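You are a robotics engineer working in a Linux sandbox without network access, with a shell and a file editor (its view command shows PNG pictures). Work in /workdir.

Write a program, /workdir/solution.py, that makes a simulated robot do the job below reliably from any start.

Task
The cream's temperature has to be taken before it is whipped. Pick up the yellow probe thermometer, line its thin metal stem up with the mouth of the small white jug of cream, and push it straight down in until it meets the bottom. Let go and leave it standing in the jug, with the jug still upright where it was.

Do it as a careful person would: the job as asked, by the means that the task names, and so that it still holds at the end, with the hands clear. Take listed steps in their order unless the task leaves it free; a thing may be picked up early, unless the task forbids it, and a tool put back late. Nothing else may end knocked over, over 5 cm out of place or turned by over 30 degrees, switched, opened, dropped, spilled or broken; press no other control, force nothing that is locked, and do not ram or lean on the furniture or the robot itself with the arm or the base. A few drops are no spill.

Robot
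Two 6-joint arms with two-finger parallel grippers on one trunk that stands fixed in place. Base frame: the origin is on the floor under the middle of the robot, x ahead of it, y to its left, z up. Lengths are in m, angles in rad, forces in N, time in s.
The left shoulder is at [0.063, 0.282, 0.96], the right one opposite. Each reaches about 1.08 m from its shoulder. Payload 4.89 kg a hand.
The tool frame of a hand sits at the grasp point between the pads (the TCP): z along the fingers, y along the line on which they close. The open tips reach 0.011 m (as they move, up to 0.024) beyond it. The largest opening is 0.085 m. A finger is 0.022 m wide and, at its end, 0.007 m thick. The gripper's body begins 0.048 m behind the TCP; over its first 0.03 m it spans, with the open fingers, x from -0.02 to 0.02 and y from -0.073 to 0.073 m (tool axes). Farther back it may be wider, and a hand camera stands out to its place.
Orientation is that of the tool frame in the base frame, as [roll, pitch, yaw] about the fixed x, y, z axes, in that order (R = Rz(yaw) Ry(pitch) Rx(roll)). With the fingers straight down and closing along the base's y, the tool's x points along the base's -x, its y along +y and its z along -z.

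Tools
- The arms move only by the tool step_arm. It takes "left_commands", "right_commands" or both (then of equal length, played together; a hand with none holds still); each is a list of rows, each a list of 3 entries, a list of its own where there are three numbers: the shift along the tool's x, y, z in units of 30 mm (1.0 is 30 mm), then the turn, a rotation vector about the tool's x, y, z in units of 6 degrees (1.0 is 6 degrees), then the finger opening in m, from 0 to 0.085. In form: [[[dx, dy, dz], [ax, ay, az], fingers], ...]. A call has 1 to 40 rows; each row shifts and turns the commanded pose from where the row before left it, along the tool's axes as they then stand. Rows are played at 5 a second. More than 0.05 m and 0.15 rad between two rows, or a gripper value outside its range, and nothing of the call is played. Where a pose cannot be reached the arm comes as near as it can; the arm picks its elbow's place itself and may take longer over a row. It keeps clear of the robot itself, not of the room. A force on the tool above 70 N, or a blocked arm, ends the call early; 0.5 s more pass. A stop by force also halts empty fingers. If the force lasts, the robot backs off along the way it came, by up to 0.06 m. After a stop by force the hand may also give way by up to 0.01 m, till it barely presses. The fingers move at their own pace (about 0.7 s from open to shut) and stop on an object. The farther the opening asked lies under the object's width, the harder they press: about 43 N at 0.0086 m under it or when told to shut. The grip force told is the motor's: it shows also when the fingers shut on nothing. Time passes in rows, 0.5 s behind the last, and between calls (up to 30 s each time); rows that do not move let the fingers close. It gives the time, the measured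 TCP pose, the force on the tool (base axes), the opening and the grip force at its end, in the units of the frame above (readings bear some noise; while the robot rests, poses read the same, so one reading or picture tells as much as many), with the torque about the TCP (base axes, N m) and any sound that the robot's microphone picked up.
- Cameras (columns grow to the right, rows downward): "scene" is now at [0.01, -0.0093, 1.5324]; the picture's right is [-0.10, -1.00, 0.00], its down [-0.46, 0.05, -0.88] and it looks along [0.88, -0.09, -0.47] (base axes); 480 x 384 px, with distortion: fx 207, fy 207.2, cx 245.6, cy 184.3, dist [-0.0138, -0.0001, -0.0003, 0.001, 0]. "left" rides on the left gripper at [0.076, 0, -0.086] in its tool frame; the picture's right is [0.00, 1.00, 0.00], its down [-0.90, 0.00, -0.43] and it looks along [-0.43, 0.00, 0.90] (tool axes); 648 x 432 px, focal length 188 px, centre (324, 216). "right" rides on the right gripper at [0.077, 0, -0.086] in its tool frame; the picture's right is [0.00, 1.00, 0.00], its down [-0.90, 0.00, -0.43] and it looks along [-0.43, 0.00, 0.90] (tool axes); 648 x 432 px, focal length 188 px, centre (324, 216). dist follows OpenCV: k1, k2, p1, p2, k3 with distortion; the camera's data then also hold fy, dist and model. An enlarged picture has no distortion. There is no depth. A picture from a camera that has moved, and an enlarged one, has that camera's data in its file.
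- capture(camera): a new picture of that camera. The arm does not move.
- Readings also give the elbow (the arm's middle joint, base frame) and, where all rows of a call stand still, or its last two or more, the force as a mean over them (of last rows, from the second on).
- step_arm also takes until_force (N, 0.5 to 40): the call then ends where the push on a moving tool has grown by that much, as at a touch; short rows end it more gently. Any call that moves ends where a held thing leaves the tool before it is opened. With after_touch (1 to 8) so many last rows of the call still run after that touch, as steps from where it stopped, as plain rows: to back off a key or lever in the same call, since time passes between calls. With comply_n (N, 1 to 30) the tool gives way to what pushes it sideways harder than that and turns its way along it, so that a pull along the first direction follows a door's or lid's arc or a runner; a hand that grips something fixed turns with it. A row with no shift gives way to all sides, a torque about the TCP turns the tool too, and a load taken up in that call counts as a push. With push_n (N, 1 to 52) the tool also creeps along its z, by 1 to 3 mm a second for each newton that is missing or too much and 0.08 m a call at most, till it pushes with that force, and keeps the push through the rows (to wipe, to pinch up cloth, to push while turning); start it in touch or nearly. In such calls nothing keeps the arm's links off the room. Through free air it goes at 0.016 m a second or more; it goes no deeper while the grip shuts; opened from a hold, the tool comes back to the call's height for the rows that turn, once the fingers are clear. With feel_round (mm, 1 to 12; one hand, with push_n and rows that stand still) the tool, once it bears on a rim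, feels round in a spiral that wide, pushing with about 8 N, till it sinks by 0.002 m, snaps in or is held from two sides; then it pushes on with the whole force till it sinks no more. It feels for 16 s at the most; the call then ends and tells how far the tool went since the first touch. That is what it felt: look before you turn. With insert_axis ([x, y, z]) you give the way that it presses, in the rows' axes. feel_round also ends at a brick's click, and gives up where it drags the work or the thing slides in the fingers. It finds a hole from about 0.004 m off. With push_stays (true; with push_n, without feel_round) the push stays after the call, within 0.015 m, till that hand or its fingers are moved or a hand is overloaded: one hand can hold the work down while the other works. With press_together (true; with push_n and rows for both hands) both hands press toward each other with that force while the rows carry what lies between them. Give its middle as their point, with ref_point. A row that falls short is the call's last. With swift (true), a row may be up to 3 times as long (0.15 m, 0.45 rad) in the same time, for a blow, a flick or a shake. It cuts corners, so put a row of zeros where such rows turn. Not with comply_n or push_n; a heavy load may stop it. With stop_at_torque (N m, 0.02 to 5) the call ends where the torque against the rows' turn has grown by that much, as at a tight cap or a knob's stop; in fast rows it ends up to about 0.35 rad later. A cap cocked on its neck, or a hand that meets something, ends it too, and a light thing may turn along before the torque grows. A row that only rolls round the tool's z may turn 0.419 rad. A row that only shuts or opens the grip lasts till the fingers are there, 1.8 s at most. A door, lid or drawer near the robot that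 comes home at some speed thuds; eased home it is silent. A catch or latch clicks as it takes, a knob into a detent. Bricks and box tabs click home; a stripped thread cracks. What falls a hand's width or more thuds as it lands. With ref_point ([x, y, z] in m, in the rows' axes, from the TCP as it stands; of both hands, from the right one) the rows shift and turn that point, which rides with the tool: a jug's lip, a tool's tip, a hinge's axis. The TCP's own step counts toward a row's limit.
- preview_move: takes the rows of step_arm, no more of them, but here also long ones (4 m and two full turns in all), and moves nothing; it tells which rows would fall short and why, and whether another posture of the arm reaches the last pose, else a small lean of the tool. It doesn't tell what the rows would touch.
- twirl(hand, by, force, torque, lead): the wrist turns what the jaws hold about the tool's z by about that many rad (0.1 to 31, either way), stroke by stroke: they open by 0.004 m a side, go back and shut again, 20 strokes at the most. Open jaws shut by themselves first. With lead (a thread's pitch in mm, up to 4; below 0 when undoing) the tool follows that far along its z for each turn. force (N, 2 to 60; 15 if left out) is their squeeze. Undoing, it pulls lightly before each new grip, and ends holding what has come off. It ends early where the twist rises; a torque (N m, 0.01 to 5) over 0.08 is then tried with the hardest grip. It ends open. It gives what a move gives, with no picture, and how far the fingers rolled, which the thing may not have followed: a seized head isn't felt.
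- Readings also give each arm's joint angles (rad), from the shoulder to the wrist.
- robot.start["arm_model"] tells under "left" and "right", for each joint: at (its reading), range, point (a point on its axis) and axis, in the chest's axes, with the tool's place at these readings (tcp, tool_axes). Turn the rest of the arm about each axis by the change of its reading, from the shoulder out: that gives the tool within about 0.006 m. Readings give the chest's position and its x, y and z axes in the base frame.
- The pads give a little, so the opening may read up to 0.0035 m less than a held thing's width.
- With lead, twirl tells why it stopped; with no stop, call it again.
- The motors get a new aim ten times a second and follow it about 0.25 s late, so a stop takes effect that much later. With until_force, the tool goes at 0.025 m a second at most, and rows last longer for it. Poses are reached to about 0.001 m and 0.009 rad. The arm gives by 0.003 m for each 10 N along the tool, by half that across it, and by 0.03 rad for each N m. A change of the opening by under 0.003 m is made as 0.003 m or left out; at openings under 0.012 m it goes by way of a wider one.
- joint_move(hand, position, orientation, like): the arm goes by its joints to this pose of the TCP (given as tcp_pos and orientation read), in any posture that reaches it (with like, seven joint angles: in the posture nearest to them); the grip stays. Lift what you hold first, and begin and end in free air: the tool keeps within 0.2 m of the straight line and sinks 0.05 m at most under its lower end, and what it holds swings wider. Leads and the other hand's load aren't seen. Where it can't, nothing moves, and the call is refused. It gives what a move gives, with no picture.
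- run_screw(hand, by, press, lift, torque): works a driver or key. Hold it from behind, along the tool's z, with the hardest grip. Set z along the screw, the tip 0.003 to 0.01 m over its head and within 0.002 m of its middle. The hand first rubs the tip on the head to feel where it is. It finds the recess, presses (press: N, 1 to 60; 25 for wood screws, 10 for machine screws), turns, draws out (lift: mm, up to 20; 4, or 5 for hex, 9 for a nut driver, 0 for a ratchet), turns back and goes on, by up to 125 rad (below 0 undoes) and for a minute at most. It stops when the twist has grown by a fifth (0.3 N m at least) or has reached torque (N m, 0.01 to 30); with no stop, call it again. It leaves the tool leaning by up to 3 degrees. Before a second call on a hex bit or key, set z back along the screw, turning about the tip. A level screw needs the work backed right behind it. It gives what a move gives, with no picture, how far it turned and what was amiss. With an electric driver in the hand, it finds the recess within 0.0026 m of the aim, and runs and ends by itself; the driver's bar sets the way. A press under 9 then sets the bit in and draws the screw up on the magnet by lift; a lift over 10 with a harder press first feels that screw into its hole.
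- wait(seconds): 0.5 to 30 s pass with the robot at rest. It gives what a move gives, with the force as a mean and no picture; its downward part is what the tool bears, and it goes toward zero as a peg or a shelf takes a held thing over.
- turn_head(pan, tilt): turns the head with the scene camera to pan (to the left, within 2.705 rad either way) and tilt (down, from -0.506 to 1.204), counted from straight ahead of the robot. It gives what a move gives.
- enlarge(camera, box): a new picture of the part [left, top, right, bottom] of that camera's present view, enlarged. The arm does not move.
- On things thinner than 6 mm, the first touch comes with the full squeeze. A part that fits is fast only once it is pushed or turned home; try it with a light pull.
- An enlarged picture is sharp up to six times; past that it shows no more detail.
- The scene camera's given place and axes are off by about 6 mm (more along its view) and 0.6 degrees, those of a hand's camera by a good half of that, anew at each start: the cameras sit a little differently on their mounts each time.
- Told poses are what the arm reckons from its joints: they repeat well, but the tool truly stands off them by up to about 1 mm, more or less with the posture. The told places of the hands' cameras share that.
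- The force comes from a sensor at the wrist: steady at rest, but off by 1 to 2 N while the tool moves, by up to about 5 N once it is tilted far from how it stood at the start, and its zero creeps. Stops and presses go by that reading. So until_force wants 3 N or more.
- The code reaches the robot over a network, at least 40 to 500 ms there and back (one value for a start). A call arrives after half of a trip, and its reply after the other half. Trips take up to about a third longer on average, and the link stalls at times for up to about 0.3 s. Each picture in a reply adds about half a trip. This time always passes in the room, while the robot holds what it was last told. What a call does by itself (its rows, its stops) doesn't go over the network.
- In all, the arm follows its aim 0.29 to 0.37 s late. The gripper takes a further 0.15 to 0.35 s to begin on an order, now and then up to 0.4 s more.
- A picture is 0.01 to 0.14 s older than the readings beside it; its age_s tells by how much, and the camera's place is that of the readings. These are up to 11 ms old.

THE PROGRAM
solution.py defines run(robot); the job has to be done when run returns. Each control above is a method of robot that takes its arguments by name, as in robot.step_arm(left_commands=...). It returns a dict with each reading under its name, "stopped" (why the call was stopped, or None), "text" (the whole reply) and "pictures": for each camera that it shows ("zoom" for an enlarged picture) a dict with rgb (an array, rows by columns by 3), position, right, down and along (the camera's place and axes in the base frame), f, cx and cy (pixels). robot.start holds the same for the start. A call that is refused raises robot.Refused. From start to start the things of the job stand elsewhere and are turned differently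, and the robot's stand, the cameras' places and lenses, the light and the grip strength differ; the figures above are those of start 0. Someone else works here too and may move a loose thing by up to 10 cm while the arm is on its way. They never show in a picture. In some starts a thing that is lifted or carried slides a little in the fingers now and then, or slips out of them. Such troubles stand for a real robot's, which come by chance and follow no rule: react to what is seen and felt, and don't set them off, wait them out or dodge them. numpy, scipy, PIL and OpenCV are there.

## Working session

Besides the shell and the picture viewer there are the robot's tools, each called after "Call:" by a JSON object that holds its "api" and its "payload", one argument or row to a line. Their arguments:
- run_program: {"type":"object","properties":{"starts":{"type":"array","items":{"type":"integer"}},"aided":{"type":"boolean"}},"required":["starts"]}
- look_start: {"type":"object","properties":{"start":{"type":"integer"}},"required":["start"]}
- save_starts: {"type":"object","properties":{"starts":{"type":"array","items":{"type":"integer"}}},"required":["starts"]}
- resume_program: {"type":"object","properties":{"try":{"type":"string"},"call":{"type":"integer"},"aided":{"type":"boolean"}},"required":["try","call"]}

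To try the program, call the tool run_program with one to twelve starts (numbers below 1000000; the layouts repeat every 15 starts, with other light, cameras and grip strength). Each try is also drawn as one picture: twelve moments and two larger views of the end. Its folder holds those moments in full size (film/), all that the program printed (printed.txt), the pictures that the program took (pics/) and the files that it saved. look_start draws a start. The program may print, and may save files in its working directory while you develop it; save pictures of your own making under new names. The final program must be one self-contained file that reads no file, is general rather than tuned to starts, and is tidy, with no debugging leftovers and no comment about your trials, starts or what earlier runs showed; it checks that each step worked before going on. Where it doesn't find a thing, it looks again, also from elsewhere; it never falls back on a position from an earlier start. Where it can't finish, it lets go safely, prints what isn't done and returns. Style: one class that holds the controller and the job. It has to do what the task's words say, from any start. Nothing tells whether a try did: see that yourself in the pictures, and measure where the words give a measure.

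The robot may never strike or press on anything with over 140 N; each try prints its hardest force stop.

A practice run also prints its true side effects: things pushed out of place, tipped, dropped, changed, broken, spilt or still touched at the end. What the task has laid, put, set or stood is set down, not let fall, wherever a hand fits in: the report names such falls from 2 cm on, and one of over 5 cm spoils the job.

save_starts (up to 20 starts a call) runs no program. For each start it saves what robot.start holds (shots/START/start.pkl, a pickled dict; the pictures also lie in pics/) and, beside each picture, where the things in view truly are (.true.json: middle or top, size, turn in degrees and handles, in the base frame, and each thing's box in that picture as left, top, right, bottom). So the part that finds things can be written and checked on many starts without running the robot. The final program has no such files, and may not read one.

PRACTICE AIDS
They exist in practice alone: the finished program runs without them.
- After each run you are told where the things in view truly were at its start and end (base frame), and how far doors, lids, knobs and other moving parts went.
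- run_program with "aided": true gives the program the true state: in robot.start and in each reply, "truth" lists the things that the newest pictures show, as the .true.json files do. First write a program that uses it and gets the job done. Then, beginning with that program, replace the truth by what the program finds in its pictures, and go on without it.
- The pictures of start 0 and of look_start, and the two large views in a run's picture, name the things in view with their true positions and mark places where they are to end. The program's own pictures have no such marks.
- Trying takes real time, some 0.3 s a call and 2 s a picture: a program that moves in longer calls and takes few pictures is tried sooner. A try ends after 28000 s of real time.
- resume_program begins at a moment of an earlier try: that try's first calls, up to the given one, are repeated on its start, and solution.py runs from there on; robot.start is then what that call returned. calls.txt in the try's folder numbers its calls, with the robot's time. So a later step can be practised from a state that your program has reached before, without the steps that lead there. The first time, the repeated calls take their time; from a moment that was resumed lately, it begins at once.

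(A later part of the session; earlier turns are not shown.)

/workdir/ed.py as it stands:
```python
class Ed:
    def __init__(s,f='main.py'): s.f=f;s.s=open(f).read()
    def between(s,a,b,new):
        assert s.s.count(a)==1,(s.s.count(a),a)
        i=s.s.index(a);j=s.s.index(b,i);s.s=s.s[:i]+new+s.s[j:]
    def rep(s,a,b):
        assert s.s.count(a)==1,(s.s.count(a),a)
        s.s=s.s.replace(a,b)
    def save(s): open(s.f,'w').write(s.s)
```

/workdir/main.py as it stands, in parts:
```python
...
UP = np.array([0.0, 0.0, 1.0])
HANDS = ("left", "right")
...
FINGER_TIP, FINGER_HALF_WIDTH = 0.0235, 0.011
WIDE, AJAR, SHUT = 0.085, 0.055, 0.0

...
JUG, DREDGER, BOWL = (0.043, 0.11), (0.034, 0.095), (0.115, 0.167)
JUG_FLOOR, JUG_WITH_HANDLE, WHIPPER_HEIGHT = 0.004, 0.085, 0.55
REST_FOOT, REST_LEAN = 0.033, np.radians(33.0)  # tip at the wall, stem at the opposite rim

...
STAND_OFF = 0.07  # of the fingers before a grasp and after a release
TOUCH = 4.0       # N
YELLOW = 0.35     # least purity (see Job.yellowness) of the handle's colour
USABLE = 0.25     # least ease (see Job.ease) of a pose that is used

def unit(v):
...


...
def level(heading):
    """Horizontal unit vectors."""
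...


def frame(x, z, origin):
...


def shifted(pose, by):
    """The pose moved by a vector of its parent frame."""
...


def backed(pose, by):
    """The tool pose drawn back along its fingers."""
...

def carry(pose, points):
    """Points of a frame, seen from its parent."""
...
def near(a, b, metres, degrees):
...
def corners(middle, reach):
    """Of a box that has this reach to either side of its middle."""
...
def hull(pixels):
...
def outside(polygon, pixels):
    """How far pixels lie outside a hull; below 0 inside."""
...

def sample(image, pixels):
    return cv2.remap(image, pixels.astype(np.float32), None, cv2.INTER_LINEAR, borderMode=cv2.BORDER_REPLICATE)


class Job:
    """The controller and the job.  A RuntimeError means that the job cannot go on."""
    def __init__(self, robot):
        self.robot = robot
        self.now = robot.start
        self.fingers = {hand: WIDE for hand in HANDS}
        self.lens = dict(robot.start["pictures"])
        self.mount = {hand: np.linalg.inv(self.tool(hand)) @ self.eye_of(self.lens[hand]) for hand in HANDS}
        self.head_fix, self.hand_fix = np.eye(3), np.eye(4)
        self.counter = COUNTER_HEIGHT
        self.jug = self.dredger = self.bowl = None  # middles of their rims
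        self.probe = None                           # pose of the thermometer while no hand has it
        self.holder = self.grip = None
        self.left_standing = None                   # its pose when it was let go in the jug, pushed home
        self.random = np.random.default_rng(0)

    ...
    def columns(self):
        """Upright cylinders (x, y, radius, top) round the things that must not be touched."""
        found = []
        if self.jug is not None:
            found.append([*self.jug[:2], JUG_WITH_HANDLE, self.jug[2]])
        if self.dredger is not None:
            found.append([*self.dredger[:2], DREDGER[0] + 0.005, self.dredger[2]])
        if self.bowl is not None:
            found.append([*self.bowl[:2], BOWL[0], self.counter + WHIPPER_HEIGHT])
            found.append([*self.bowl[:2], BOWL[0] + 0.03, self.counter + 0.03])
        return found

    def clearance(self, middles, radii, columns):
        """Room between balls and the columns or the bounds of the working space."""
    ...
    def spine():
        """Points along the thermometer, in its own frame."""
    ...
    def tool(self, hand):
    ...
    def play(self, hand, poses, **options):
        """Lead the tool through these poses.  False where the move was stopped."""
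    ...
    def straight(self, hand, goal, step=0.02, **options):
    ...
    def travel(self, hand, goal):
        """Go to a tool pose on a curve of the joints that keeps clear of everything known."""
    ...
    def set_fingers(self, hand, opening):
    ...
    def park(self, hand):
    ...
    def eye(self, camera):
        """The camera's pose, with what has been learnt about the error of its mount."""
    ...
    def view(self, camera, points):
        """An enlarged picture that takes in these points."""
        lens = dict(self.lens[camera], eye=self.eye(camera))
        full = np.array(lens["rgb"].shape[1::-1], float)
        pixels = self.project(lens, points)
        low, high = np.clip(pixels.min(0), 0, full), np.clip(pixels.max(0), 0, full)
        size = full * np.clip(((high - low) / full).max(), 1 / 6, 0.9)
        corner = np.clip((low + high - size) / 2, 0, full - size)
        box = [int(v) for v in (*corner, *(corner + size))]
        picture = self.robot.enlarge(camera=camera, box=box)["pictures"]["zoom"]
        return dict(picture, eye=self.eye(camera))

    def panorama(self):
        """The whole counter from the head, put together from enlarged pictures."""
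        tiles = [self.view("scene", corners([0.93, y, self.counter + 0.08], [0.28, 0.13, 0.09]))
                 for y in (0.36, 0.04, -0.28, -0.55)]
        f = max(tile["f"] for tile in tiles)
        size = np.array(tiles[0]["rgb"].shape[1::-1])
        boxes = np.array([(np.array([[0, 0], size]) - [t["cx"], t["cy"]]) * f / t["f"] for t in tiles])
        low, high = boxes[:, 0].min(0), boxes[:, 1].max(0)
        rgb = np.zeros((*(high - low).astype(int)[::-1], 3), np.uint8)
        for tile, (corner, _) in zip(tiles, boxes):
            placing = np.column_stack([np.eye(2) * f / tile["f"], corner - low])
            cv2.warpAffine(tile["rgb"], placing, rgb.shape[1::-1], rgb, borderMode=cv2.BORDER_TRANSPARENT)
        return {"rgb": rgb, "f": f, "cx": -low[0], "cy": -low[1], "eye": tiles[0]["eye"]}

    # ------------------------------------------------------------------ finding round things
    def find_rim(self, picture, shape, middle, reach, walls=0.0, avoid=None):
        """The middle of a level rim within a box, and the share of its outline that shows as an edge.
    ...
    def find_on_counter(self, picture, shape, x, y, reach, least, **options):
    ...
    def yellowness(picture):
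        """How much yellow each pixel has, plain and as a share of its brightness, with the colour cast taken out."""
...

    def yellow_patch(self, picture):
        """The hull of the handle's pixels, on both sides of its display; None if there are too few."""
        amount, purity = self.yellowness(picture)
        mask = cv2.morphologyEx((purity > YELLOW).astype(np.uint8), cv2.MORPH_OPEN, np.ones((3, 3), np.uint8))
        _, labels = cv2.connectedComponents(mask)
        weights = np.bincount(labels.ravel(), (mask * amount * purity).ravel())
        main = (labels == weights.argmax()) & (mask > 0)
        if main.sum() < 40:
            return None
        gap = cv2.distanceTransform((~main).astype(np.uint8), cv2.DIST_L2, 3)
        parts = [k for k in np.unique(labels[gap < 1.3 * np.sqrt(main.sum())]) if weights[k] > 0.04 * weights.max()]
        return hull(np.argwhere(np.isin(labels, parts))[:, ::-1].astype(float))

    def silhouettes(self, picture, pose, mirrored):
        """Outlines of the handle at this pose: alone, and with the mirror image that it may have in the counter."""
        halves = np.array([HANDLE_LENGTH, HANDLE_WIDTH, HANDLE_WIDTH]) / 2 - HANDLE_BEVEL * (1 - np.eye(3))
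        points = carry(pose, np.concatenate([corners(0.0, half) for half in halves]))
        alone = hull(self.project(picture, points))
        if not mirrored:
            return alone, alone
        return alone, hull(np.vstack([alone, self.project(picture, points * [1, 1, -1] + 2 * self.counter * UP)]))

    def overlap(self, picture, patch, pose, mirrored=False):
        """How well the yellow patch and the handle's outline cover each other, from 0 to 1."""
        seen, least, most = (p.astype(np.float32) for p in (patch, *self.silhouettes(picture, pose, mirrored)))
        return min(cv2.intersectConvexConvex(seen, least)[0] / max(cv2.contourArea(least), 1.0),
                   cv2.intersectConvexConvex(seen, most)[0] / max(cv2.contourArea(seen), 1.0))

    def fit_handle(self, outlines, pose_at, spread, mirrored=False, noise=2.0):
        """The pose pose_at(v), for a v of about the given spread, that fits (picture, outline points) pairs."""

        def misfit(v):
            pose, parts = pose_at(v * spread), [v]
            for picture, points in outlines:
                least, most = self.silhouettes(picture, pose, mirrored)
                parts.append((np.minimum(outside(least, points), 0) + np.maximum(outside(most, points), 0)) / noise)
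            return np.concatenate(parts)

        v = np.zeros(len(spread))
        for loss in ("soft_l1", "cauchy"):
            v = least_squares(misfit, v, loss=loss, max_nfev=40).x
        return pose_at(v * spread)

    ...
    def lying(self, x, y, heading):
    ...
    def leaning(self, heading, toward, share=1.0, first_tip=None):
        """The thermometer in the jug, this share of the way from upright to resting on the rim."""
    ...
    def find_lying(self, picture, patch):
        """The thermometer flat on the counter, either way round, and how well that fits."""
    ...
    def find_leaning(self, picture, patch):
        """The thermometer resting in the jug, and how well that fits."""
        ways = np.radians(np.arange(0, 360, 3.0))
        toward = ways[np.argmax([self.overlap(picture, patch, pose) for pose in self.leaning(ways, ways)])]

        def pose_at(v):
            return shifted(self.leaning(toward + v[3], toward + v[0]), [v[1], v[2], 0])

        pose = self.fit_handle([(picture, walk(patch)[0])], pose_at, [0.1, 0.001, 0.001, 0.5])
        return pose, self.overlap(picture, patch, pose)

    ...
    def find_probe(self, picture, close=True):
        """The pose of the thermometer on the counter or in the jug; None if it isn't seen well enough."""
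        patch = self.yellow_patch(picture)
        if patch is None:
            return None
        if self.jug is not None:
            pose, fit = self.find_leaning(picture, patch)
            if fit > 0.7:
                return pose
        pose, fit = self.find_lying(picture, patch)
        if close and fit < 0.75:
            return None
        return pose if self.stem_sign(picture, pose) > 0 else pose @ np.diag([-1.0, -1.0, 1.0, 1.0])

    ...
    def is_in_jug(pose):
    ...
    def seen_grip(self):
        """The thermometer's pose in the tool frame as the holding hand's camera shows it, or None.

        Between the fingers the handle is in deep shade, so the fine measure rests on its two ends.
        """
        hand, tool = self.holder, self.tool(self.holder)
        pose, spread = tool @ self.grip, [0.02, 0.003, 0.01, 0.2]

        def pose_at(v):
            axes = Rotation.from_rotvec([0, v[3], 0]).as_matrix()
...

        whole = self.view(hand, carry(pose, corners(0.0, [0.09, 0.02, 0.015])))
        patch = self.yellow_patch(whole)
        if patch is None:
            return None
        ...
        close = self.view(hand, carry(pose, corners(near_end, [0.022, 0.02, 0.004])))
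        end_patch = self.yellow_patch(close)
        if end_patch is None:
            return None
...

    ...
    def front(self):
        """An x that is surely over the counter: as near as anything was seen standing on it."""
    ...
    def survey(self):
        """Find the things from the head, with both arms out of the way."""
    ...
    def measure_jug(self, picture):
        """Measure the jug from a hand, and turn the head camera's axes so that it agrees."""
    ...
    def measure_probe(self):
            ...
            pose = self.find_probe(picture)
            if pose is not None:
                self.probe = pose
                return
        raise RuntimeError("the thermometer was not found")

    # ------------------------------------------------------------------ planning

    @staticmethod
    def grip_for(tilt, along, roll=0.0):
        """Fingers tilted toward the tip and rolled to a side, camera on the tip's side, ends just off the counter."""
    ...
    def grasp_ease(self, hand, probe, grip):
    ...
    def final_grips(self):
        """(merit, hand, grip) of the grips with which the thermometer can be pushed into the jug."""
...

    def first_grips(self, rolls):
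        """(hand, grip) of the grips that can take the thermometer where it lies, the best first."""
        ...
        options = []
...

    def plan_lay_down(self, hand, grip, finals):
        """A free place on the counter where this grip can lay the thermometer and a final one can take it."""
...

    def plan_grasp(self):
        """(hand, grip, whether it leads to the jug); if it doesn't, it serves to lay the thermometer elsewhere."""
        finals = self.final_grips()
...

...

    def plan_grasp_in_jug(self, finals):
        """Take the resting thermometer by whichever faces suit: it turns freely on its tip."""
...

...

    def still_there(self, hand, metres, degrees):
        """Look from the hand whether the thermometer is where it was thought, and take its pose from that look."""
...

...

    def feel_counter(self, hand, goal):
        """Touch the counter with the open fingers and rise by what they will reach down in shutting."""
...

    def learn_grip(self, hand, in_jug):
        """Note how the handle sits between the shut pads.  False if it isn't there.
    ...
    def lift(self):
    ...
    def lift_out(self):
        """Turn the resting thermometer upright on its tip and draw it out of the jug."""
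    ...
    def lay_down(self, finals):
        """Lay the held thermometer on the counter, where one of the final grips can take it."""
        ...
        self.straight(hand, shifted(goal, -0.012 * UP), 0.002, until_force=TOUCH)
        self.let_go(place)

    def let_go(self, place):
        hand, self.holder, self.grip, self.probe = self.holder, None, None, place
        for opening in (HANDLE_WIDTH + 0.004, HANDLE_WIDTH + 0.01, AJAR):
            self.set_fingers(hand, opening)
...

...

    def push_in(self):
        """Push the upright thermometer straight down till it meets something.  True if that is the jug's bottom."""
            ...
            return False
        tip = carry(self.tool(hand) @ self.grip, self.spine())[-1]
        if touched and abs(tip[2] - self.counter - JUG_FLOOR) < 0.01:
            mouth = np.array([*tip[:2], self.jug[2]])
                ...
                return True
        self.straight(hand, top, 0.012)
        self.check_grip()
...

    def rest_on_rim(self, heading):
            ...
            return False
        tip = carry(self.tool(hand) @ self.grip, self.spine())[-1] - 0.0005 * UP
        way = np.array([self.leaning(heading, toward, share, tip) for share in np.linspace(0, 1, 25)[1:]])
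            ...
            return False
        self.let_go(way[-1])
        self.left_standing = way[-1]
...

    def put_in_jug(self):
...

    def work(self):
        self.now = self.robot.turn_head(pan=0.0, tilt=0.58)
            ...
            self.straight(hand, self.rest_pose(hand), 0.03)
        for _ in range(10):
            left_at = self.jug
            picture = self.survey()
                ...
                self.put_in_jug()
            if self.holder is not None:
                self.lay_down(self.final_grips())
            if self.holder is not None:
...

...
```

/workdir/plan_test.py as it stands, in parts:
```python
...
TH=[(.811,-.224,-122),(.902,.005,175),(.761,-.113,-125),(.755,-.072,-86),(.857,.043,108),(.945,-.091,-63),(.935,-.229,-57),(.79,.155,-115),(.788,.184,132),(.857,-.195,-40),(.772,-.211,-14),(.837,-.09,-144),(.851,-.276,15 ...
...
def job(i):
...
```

View /workdir/m.png

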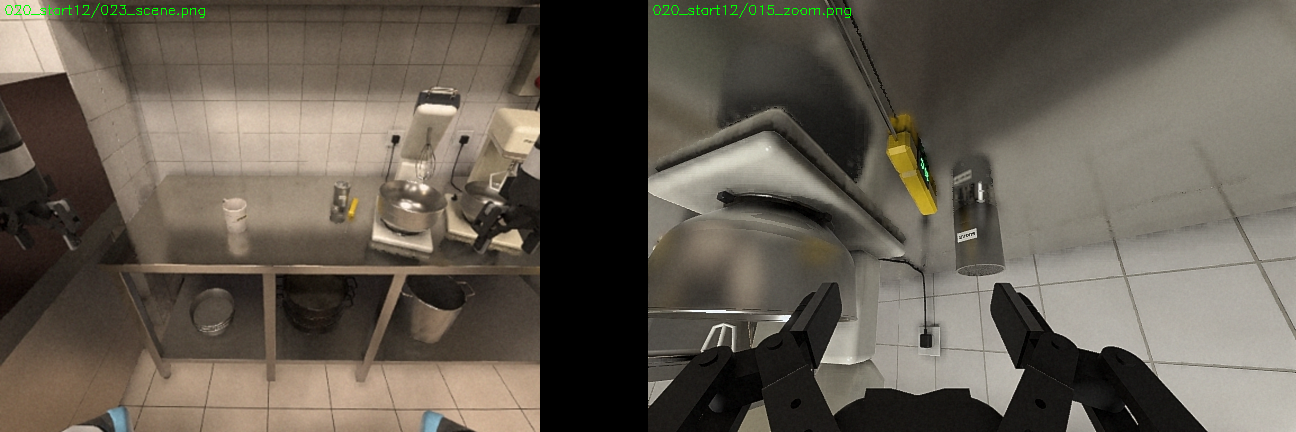

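```bash
cd /workdir && cp main.py main_v2.py && python3 - <<'EOF'
from ed import Ed
e=Ed()
e.rep('''def sample(image, pixels):''','''def common_area(*hulls):
    common = hulls[0].astype(np.float32)
    for other in hulls[1:]:
        area, common = cv2.intersectConvexConvex(common, other.astype(np.float32))
        if area < 1:
            return 0.0
    return cv2.contourArea(common)


def sample(image, pixels):''')
e.rep('''            found.append([*self.bowl[:2], BOWL[0], self.counter + WHIPPER_HEIGHT])
            found.append([*self.bowl[:2], BOWL[0] + 0.03, self.counter + 0.03])
''','''            found += [[*self.bowl[:2], radius, self.counter + height] for radius, height in (WHISK, BOWL, BASE)]
''')
e.rep('''JUG_FLOOR, JUG_WITH_HANDLE, WHIPPER_HEIGHT = 0.004, 0.085, 0.55
''','''WHISK, BASE = (0.09, 0.55), (0.135, 0.03)  # the whipper above and below its bowl
JUG_FLOOR, JUG_WITH_HANDLE = 0.004, 0.085
''')
e.rep('''        return dict(picture, eye=self.eye(camera))

''','''        return dict(picture, eye=self.eye(camera), window=self.window(picture, camera in HANDS))

    @staticmethod
    def window(picture, from_hand):
        """The hull of the part of a picture that the gripper's body doesn't hide."""
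        bottom, right = np.array(picture["rgb"].shape[:2]) - 1.0
        if from_hand:
            bottom = np.clip(picture["cy"] + BODY_SLOPE * picture["f"], 1.0, bottom)
        return hull(np.array([[0, 0], [right, 0], [right, bottom], [0, bottom]]))

''')
e.rep('''        return {"rgb": rgb, "f": f, "cx": -low[0], "cy": -low[1], "eye": tiles[0]["eye"]}
''','''        picture = {"rgb": rgb, "f": f, "cx": -low[0], "cy": -low[1], "eye": tiles[0]["eye"]}
        return dict(picture, window=self.window(picture, False))
''')
e.rep('''WIDE, AJAR, SHUT''','''BODY_SLOPE = 0.72  # the gripper's body fills its camera's view below this slope
WIDE, AJAR, SHUT''')
e.rep('''YELLOW = 0.35     # least purity (see Job.yellowness) of the handle's colour
''','')
e.between('    def yellow_patch(self, picture):','    def silhouettes(','''    def yellow_patches(self, picture):
        """Hulls that may be the handle: its display can split it, and shiny things nearby mirror it."""
        amount, purity = self.yellowness(picture)
        purity[int(picture["window"][:, 1].max()) + 1:] = 0
        for least in (0.35, 0.5):
            mask = cv2.morphologyEx((purity > least).astype(np.uint8), cv2.MORPH_OPEN, np.ones((3, 3), np.uint8))
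            _, labels = cv2.connectedComponents(mask)
            weights = np.bincount(labels.ravel(), (mask * amount * purity).ravel())
            main, *others = [hull(np.argwhere(labels == k)[:, ::-1].astype(float)) for k in np.argsort(-weights)[:3]
                             if k and weights[k] > max(500, 0.04 * weights.max())] or [None]
            if main is None:
                return
            for count in range(len(others) + 1):
                for parts in itertools.combinations(others, count):
                    yield hull(np.vstack([main, *parts]))

''')
e.between('    def overlap(self, picture, patch','    def fit_handle(','''    def overlap(self, picture, patch, pose, mirrored=False):
        """How well the yellow patch and the handle's outline cover each other, from 0 to 1."""
        least, most = self.silhouettes(picture, pose, mirrored)
        in_view = max(common_area(least, picture["window"]), 0.3 * common_area(least), 1.0)
        return min(common_area(patch, least) / in_view, common_area(patch, most) / max(common_area(patch), 1.0))

    def patch_at(self, picture, pose, mirrored=False):
        """The yellow patch that agrees best with the handle at this pose, and its overlap."""
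        return max(((patch, self.overlap(picture, patch, pose, mirrored)) for patch in self.yellow_patches(picture)),
                   key=lambda found: found[1], default=(None, 0.0))

''')
e.rep('''points) pairs."""

        def misfit''','''points) pairs."""
        outlines = [(picture, points[outside(picture["window"], points) < -3]) for picture, points in outlines]

        def misfit''')
e.between('''        patch = self.yellow_patch(picture)
        if patch is None:
            return None
        if self.jug''','''        return pose if self.stem_sign''','''        patches = list(self.yellow_patches(picture))
        if not patches:
            return None
        pose, fit = max((self.find_lying(picture, patch) for patch in patches), key=lambda found: found[1])
        if self.jug is not None:
            in_jug, jug_fit = max((self.find_leaning(picture, patch) for patch in patches), key=lambda found: found[1])
            if jug_fit > max(0.7, fit if self.left_standing is None else fit - 0.2):
                return in_jug
        if close and fit < 0.75:
            return None
''')
e.rep('''        ways = np.radians(np.arange(0, 360, 3.0))
        toward = ways[np.argmax([self.overlap(picture, patch, pose) for pose in self.leaning(ways, ways)])]
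''','''        ways = np.radians(np.arange(0, 360, 4.0))
        fits = [self.overlap(picture, patch, pose) for pose in self.leaning(ways, ways)]
        if max(fits) < 0.3:
            return None, 0.0
        toward = ways[np.argmax(fits)]
''')
e.rep('''        patch = self.yellow_patch(whole)
''','''        patch, _ = self.patch_at(whole, pose)
''')
e.rep('''        end_patch = self.yellow_patch(close)
''','''        end_patch, _ = self.patch_at(close, pose)
''')
e.rep('''        self.holder = self.grip = None
        self.left_standing''','''        self.probe_seen = False                     # a hand's camera has shown it there since it was last touched
        self.holder = self.grip = None
        self.left_standing''')
e.rep('''            if pose is not None:
                self.probe = pose
                return
''','''            if pose is not None:
                self.probe, self.probe_seen = pose, True
                if self.dredger is not None:
                    dredger = self.find_on_counter(picture, DREDGER, *self.dredger[:2], (0.03, 0.03), 0.5, walls=0.4)
                    self.dredger = self.dredger if dredger is None else dredger
                return
''')
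e.between('    def first_grips(self, rolls):','    def plan_lay_down(','''    def grips(self, alongs, rolls, ways=(1, -1), tilts=range(-55, 56, 5)):
        """All grips of these kinds, and how awkward each is.  Way -1 has the camera on the side of the handle."""
        kinds = [kind for kind in itertools.product(tilts, alongs, rolls, ways) if kind[0] * kind[3] > -35]
        grips = [np.diag([way, way, 1.0, 1.0]) @ self.grip_for(np.radians(tilt), along, np.radians(roll))
                 for tilt, along, roll, way in kinds]
        return np.array(grips), np.abs(kinds) @ [0.006, 2.0, 0.01, 0.0]

    def usable_grasps(self, grips, awkward):
        """(hand, grip) for those of the grips that can take the thermometer where it lies, the best first."""
        options = []
        for hand in HANDS:
            ease = self.grasp_ease(hand, self.probe, grips)
            merit = np.minimum(ease, 0.8) - awkward + self.whim(len(grips))
            options += [(m, hand, grip) for m, e, grip in zip(merit, ease, grips) if e > USABLE]
        return [option[1:] for option in sorted(options, key=lambda option: -option[0])]

    def whim(self, count=None):
        """Chance added to merits after missed grasps, so that the same miss isn't made again and again."""
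        return self.random.normal(0, 0.1 * self.misses, count)

''')
e.rep('''        self.random =''','''        self.misses = 0
        self.random =''')
e.between('''        """(hand, grip, whether it leads''','    def plan_grasp_in_jug(','''        """(hand, grip, to_jug) for a grasp of the handle, or None.

        A grasp that doesn't lead to the jug serves to lay the thermometer at a handier place.
        """
        finals = self.final_grips()
        if not finals:
            raise RuntimeError("no hand reaches the jug")
        if self.is_in_jug(self.probe):
            return self.plan_grasp_in_jug(finals)
        direct = [(min(ease, worth) + self.whim(), hand, grip) for worth, hand, grip in finals
                  for ease in [self.grasp_ease(hand, self.probe, grip)] if ease > USABLE]
        if direct:
            return max(direct, key=lambda option: option[0])[1:] + (True,)
        for rolls in ((0,), (-20, -10, 10, 20)):
            for hand, grip in self.usable_grasps(*self.grips((-0.035, -0.012, 0.012, 0.035), rolls))[:8]:
                if self.plan_lay_down(hand, grip, finals)[0] > -5:
                    return hand, grip, False
        return None

    def plan_drag(self):
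        """(hand, grip, shift) to draw the thermometer by its stem to where its handle is easier to take."""
        shifts = (level(np.radians(np.arange(0, 360, 15.0))) * np.array([0.05, 0.1, 0.15, 0.2])[:, None, None])
        shifts = shifts.reshape(-1, 3)
        ways = shifted(self.probe, np.linspace(0, 1, 7)[:, None, None] * shifts)
        room = self.clearance(carry(ways, self.spine()), 0.012, self.columns())
        free = ((room > np.minimum(room[0] - 0.001, 0.015)).all((0, 2))
                & (ways[-1, :, 0, 3] > min(self.front(), self.probe[0, 3])))
        shifts, ways = shifts[free], ways[:, free]
        onward, _ = self.grips((-0.012, 0.012), (0,), tilts=range(-40, 41, 20))
        gain = np.max([self.grasp_ease(hand, ways[-1][:, None], onward).max(-1) for hand in HANDS], 0)
        gain = np.minimum(gain, 0.8) - np.linalg.norm(shifts, axis=1)
        options = []
        for hand, grip in self.usable_grasps(*self.grips((0.09, 0.13, 0.175), (-20, -10, 0, 10, 20), (-1,)))[:10]:
            usable = self.grasp_ease(hand, ways[::2], grip).min(0) > USABLE
            options += [(g - 0.02 * len(options) ** 0.5, hand, grip, by) for g, by in zip(gain[usable], shifts[usable])]
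        if not options:
            raise RuntimeError("no hand reaches the thermometer")
        return max(options, key=lambda option: option[0])[1:]

''')
e.between('    def still_there(self','    def feel_counter(','''    def probe_view(self, hand):
        return self.view(hand, carry(self.probe, corners([0.02, 0.0, 0.0], [0.15, 0.12, 0.0])))

    def close_on(self, hand, grip):
        """Shut the fingers on the thermometer.  False, with the hand drawn back, if it isn't where it was thought."""
        in_jug, self.probe_seen = self.is_in_jug(self.probe), False
        self.park(HANDS[hand == "left"])
        self.fingers[hand] = AJAR
        arrived = self.travel(hand, backed(self.probe @ np.linalg.inv(grip), STAND_OFF))
        seen = self.find_probe(self.probe_view(hand)) if arrived else None
        if seen is None:
            return False
        axis, face = seen[:3, 0], self.probe[:3, 2]
        thought, self.probe = self.probe, frame(axis, unit(face - (face @ axis) * axis + 1e-9), seen[:3, 3])
        if not near(thought, self.probe, 0.025, 12) or self.grasp_ease(hand, self.probe, grip) < USABLE / 2:
            self.probe, self.probe_seen = seen, True
            return False
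        goal = self.probe @ np.linalg.inv(grip)
        self.straight(hand, backed(goal, STAND_OFF - 0.01))
        if (self.straight(hand, backed(goal, 0.0 if in_jug else 0.005), 0.006, until_force=TOUCH)
                and (in_jug or self.feel_counter(hand, goal))
                and self.patch_at(self.probe_view(hand), self.probe, mirrored=not in_jug)[1] > 0.6):
            self.set_fingers(hand, SHUT)
            return True
        self.straight(hand, backed(self.tool(hand), STAND_OFF))
        return False

    def pick_up(self, hand, grip):
        """Grasp the handle and lift the thermometer.  False if it isn't held in the end."""
        if self.close_on(hand, grip):
            in_jug = self.is_in_jug(self.probe)
            if self.learn_grip(hand, in_jug):
                self.probe = None
                return self.lift_out() if in_jug else self.lift()
            self.let_go(hand, self.probe)
        self.misses += not self.probe_seen
        return False

    def drag_clear(self):
        hand, grip, by = self.plan_drag()
        if self.close_on(hand, grip):
            self.straight(hand, shifted(self.tool(hand), by + 0.001 * UP), 0.005, until_force=2 * TOUCH)
            self.let_go(hand, self.tool(hand) @ grip)
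        else:
            self.misses += not self.probe_seen

''')
e.rep("self.let_go(place)","self.let_go(hand, place)")
e.rep("self.let_go(way[-1])","self.let_go(hand, way[-1])")
e.rep('''    def let_go(self, place):
        hand, self.holder, self.grip, self.probe = self.holder, None, None, place
''','''    def let_go(self, hand, place):
        self.holder, self.grip, self.probe = None, None, place
''')
e.between('''        tip = carry(self.tool(hand) @ self.grip, self.spine())[-1]
        if touched''','''        self.straight(hand, top, 0.012)''','''        sunk = self.counter + JUG_FLOOR - self.tip()[2]
        if touched and abs(sunk) < 0.012:
            self.hand_fix = shifted(np.eye(4), -sunk * self.grip[:3, 0]) @ self.hand_fix
            self.grip = shifted(self.grip, -sunk * self.grip[:3, 0])
            mouth = np.array([*self.tip()[:2], self.jug[2]])
            picture = self.view(hand, corners(mouth, [0.06, 0.06, 0.0]))
            rim, share = self.find_rim(picture, JUG, mouth, [0.027, 0.027, 0.0])
            if share > 0.3:
                if np.linalg.norm(rim - self.jug) > 0.012:
                    self.jug = rim
                seat = self.tool(hand)
                return self.play(hand, [shifted(seat, -by * UP) for by in (0.001, 0.002, 0.003, 0.003, 0.0015, 0.0)])
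''')
e.rep('''    def push_in(self):''','''    def tip(self):
        return carry(self.tool(self.holder) @ self.grip, self.spine())[-1]

    def push_in(self):''')
e.rep("tip = carry(self.tool(hand) @ self.grip, self.spine())[-1] - 0.0005 * UP","tip = self.tip() - 0.0005 * UP")
e.between('''        for _ in range(10):
            left_at''','''            if self.holder is not None:
                self.lay_down(self.final''','''        for _ in range(16):
            if not self.probe_seen and self.take_stock():
                return
            plan = self.plan_grasp()
            if plan is None:
                self.drag_clear()
            elif self.pick_up(*plan[:2]) and plan[2]:
                self.put_in_jug()
''')
e.rep('''    def work(self):''','''    def take_stock(self):
        """Find the jug and the thermometer anew.  True if the job is seen to be done."""
        left_at = self.jug
        picture = self.survey()
        if left_at is None or self.jug is None or np.linalg.norm(self.jug - left_at) > 0.015:
            self.measure_jug(picture)
        else:
            self.jug = left_at
        if self.left_standing is None or self.probe is None or not self.is_in_jug(self.probe):
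            self.measure_probe()
        if self.left_standing is None or not self.is_in_jug(self.probe):
            self.left_standing = None
            return False
        if np.linalg.norm(self.jug - left_at) > 0.03:
            raise RuntimeError("the thermometer stands in the jug, but the jug has moved")
        return True

    def work(self):''')
e.save()
EOF
cat > cover.py <<'EOF'
from plan_test import *
import sys
from multiprocessing import Pool
MODE=sys.argv[1]
def one(a):
    i,k=a;rng=np.random.default_rng(i*100+k);j=job(i)
    for _ in range(200):
        x,y,h=TH[i];d=rng.uniform(.04,.1);an=rng.uniform(0,6.283);h=np.radians(h+rng.uniform(-15,15));x+=d*np.cos(an);y+=d*np.sin(an)
        j.probe=j.lying(x-.065*np.cos(h),y-.065*np.sin(h),h)
        if MODE=='any': h=rng.uniform(0,6.283);j.probe=j.lying(rng.uniform(.7,1.02),rng.uniform(-.36,.42),h)
        sp=carry(j.probe,j.spine())
        cols=[[*j.jug[:2],.045,1],[*j.dredger[:2],.034,1],[*j.bowl[:2],.125,1]]
        if j.clearance(sp,0.012,cols).min()>0.005 and j.probe[0,3]>0.68: break
    t=time.time();p0=j.probe;s=''
    try:
        for _ in range(3):
            plan=j.plan_grasp()
            if plan is None:
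                hd,g,by=j.plan_drag();j.probe=shifted(j.probe,by);s+='drag '
            else:
                hd,g,d=plan;s+='direct' if d else 'roll%.0f'%abs(np.degrees(np.arcsin(g[2,1]/np.hypot(g[2,1],g[1,1]))));break
        else: s+='FAIL'
    except RuntimeError as e: s+='FAIL'
    return i,s,p0[:2,3].round(3),round(np.degrees(h)),(p0[:2,3]-j.jug[:2]).round(2),round(time.time()-t,1)
if __name__=='__main__':
    res=Pool(2).map(one,[(i,k) for i in range(15) for k in range(int(sys.argv[2]))])
    import collections
    print(collections.Counter(r[1] for r in res),max(r[-1] for r in res))
    for r in res:
        if 'FAIL' in r[1]: print(r)
EOF
OMP_NUM_THREADS=1 python3 cover.py nudge 25; OMP_NUM_THREADS=1 python3 cover.py any 20
```

```text
Counter({'direct': 198, 'roll0': 132, 'roll20': 28, 'roll10': 7, 'drag direct': 5, 'drag roll0': 4, 'FAIL': 1}) 0.8
(1, 'FAIL', array([0.906, 0.084]), 184, array([ 0.1 , -0.06]), 0.4)
Counter({'direct': 124, 'roll0': 111, 'roll20': 32, 'roll10': 18, 'drag roll0': 7, 'drag direct': 5, 'FAIL': 2, 'drag roll20': 1}) 0.9
(12, 'FAIL', array([0.915, 0.25 ]), 305, array([0.05, 0.09]), 0.4)
(12, 'FAIL', array([1.012, 0.085]), 330, array([ 0.15, -0.08]), 0.4)
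```

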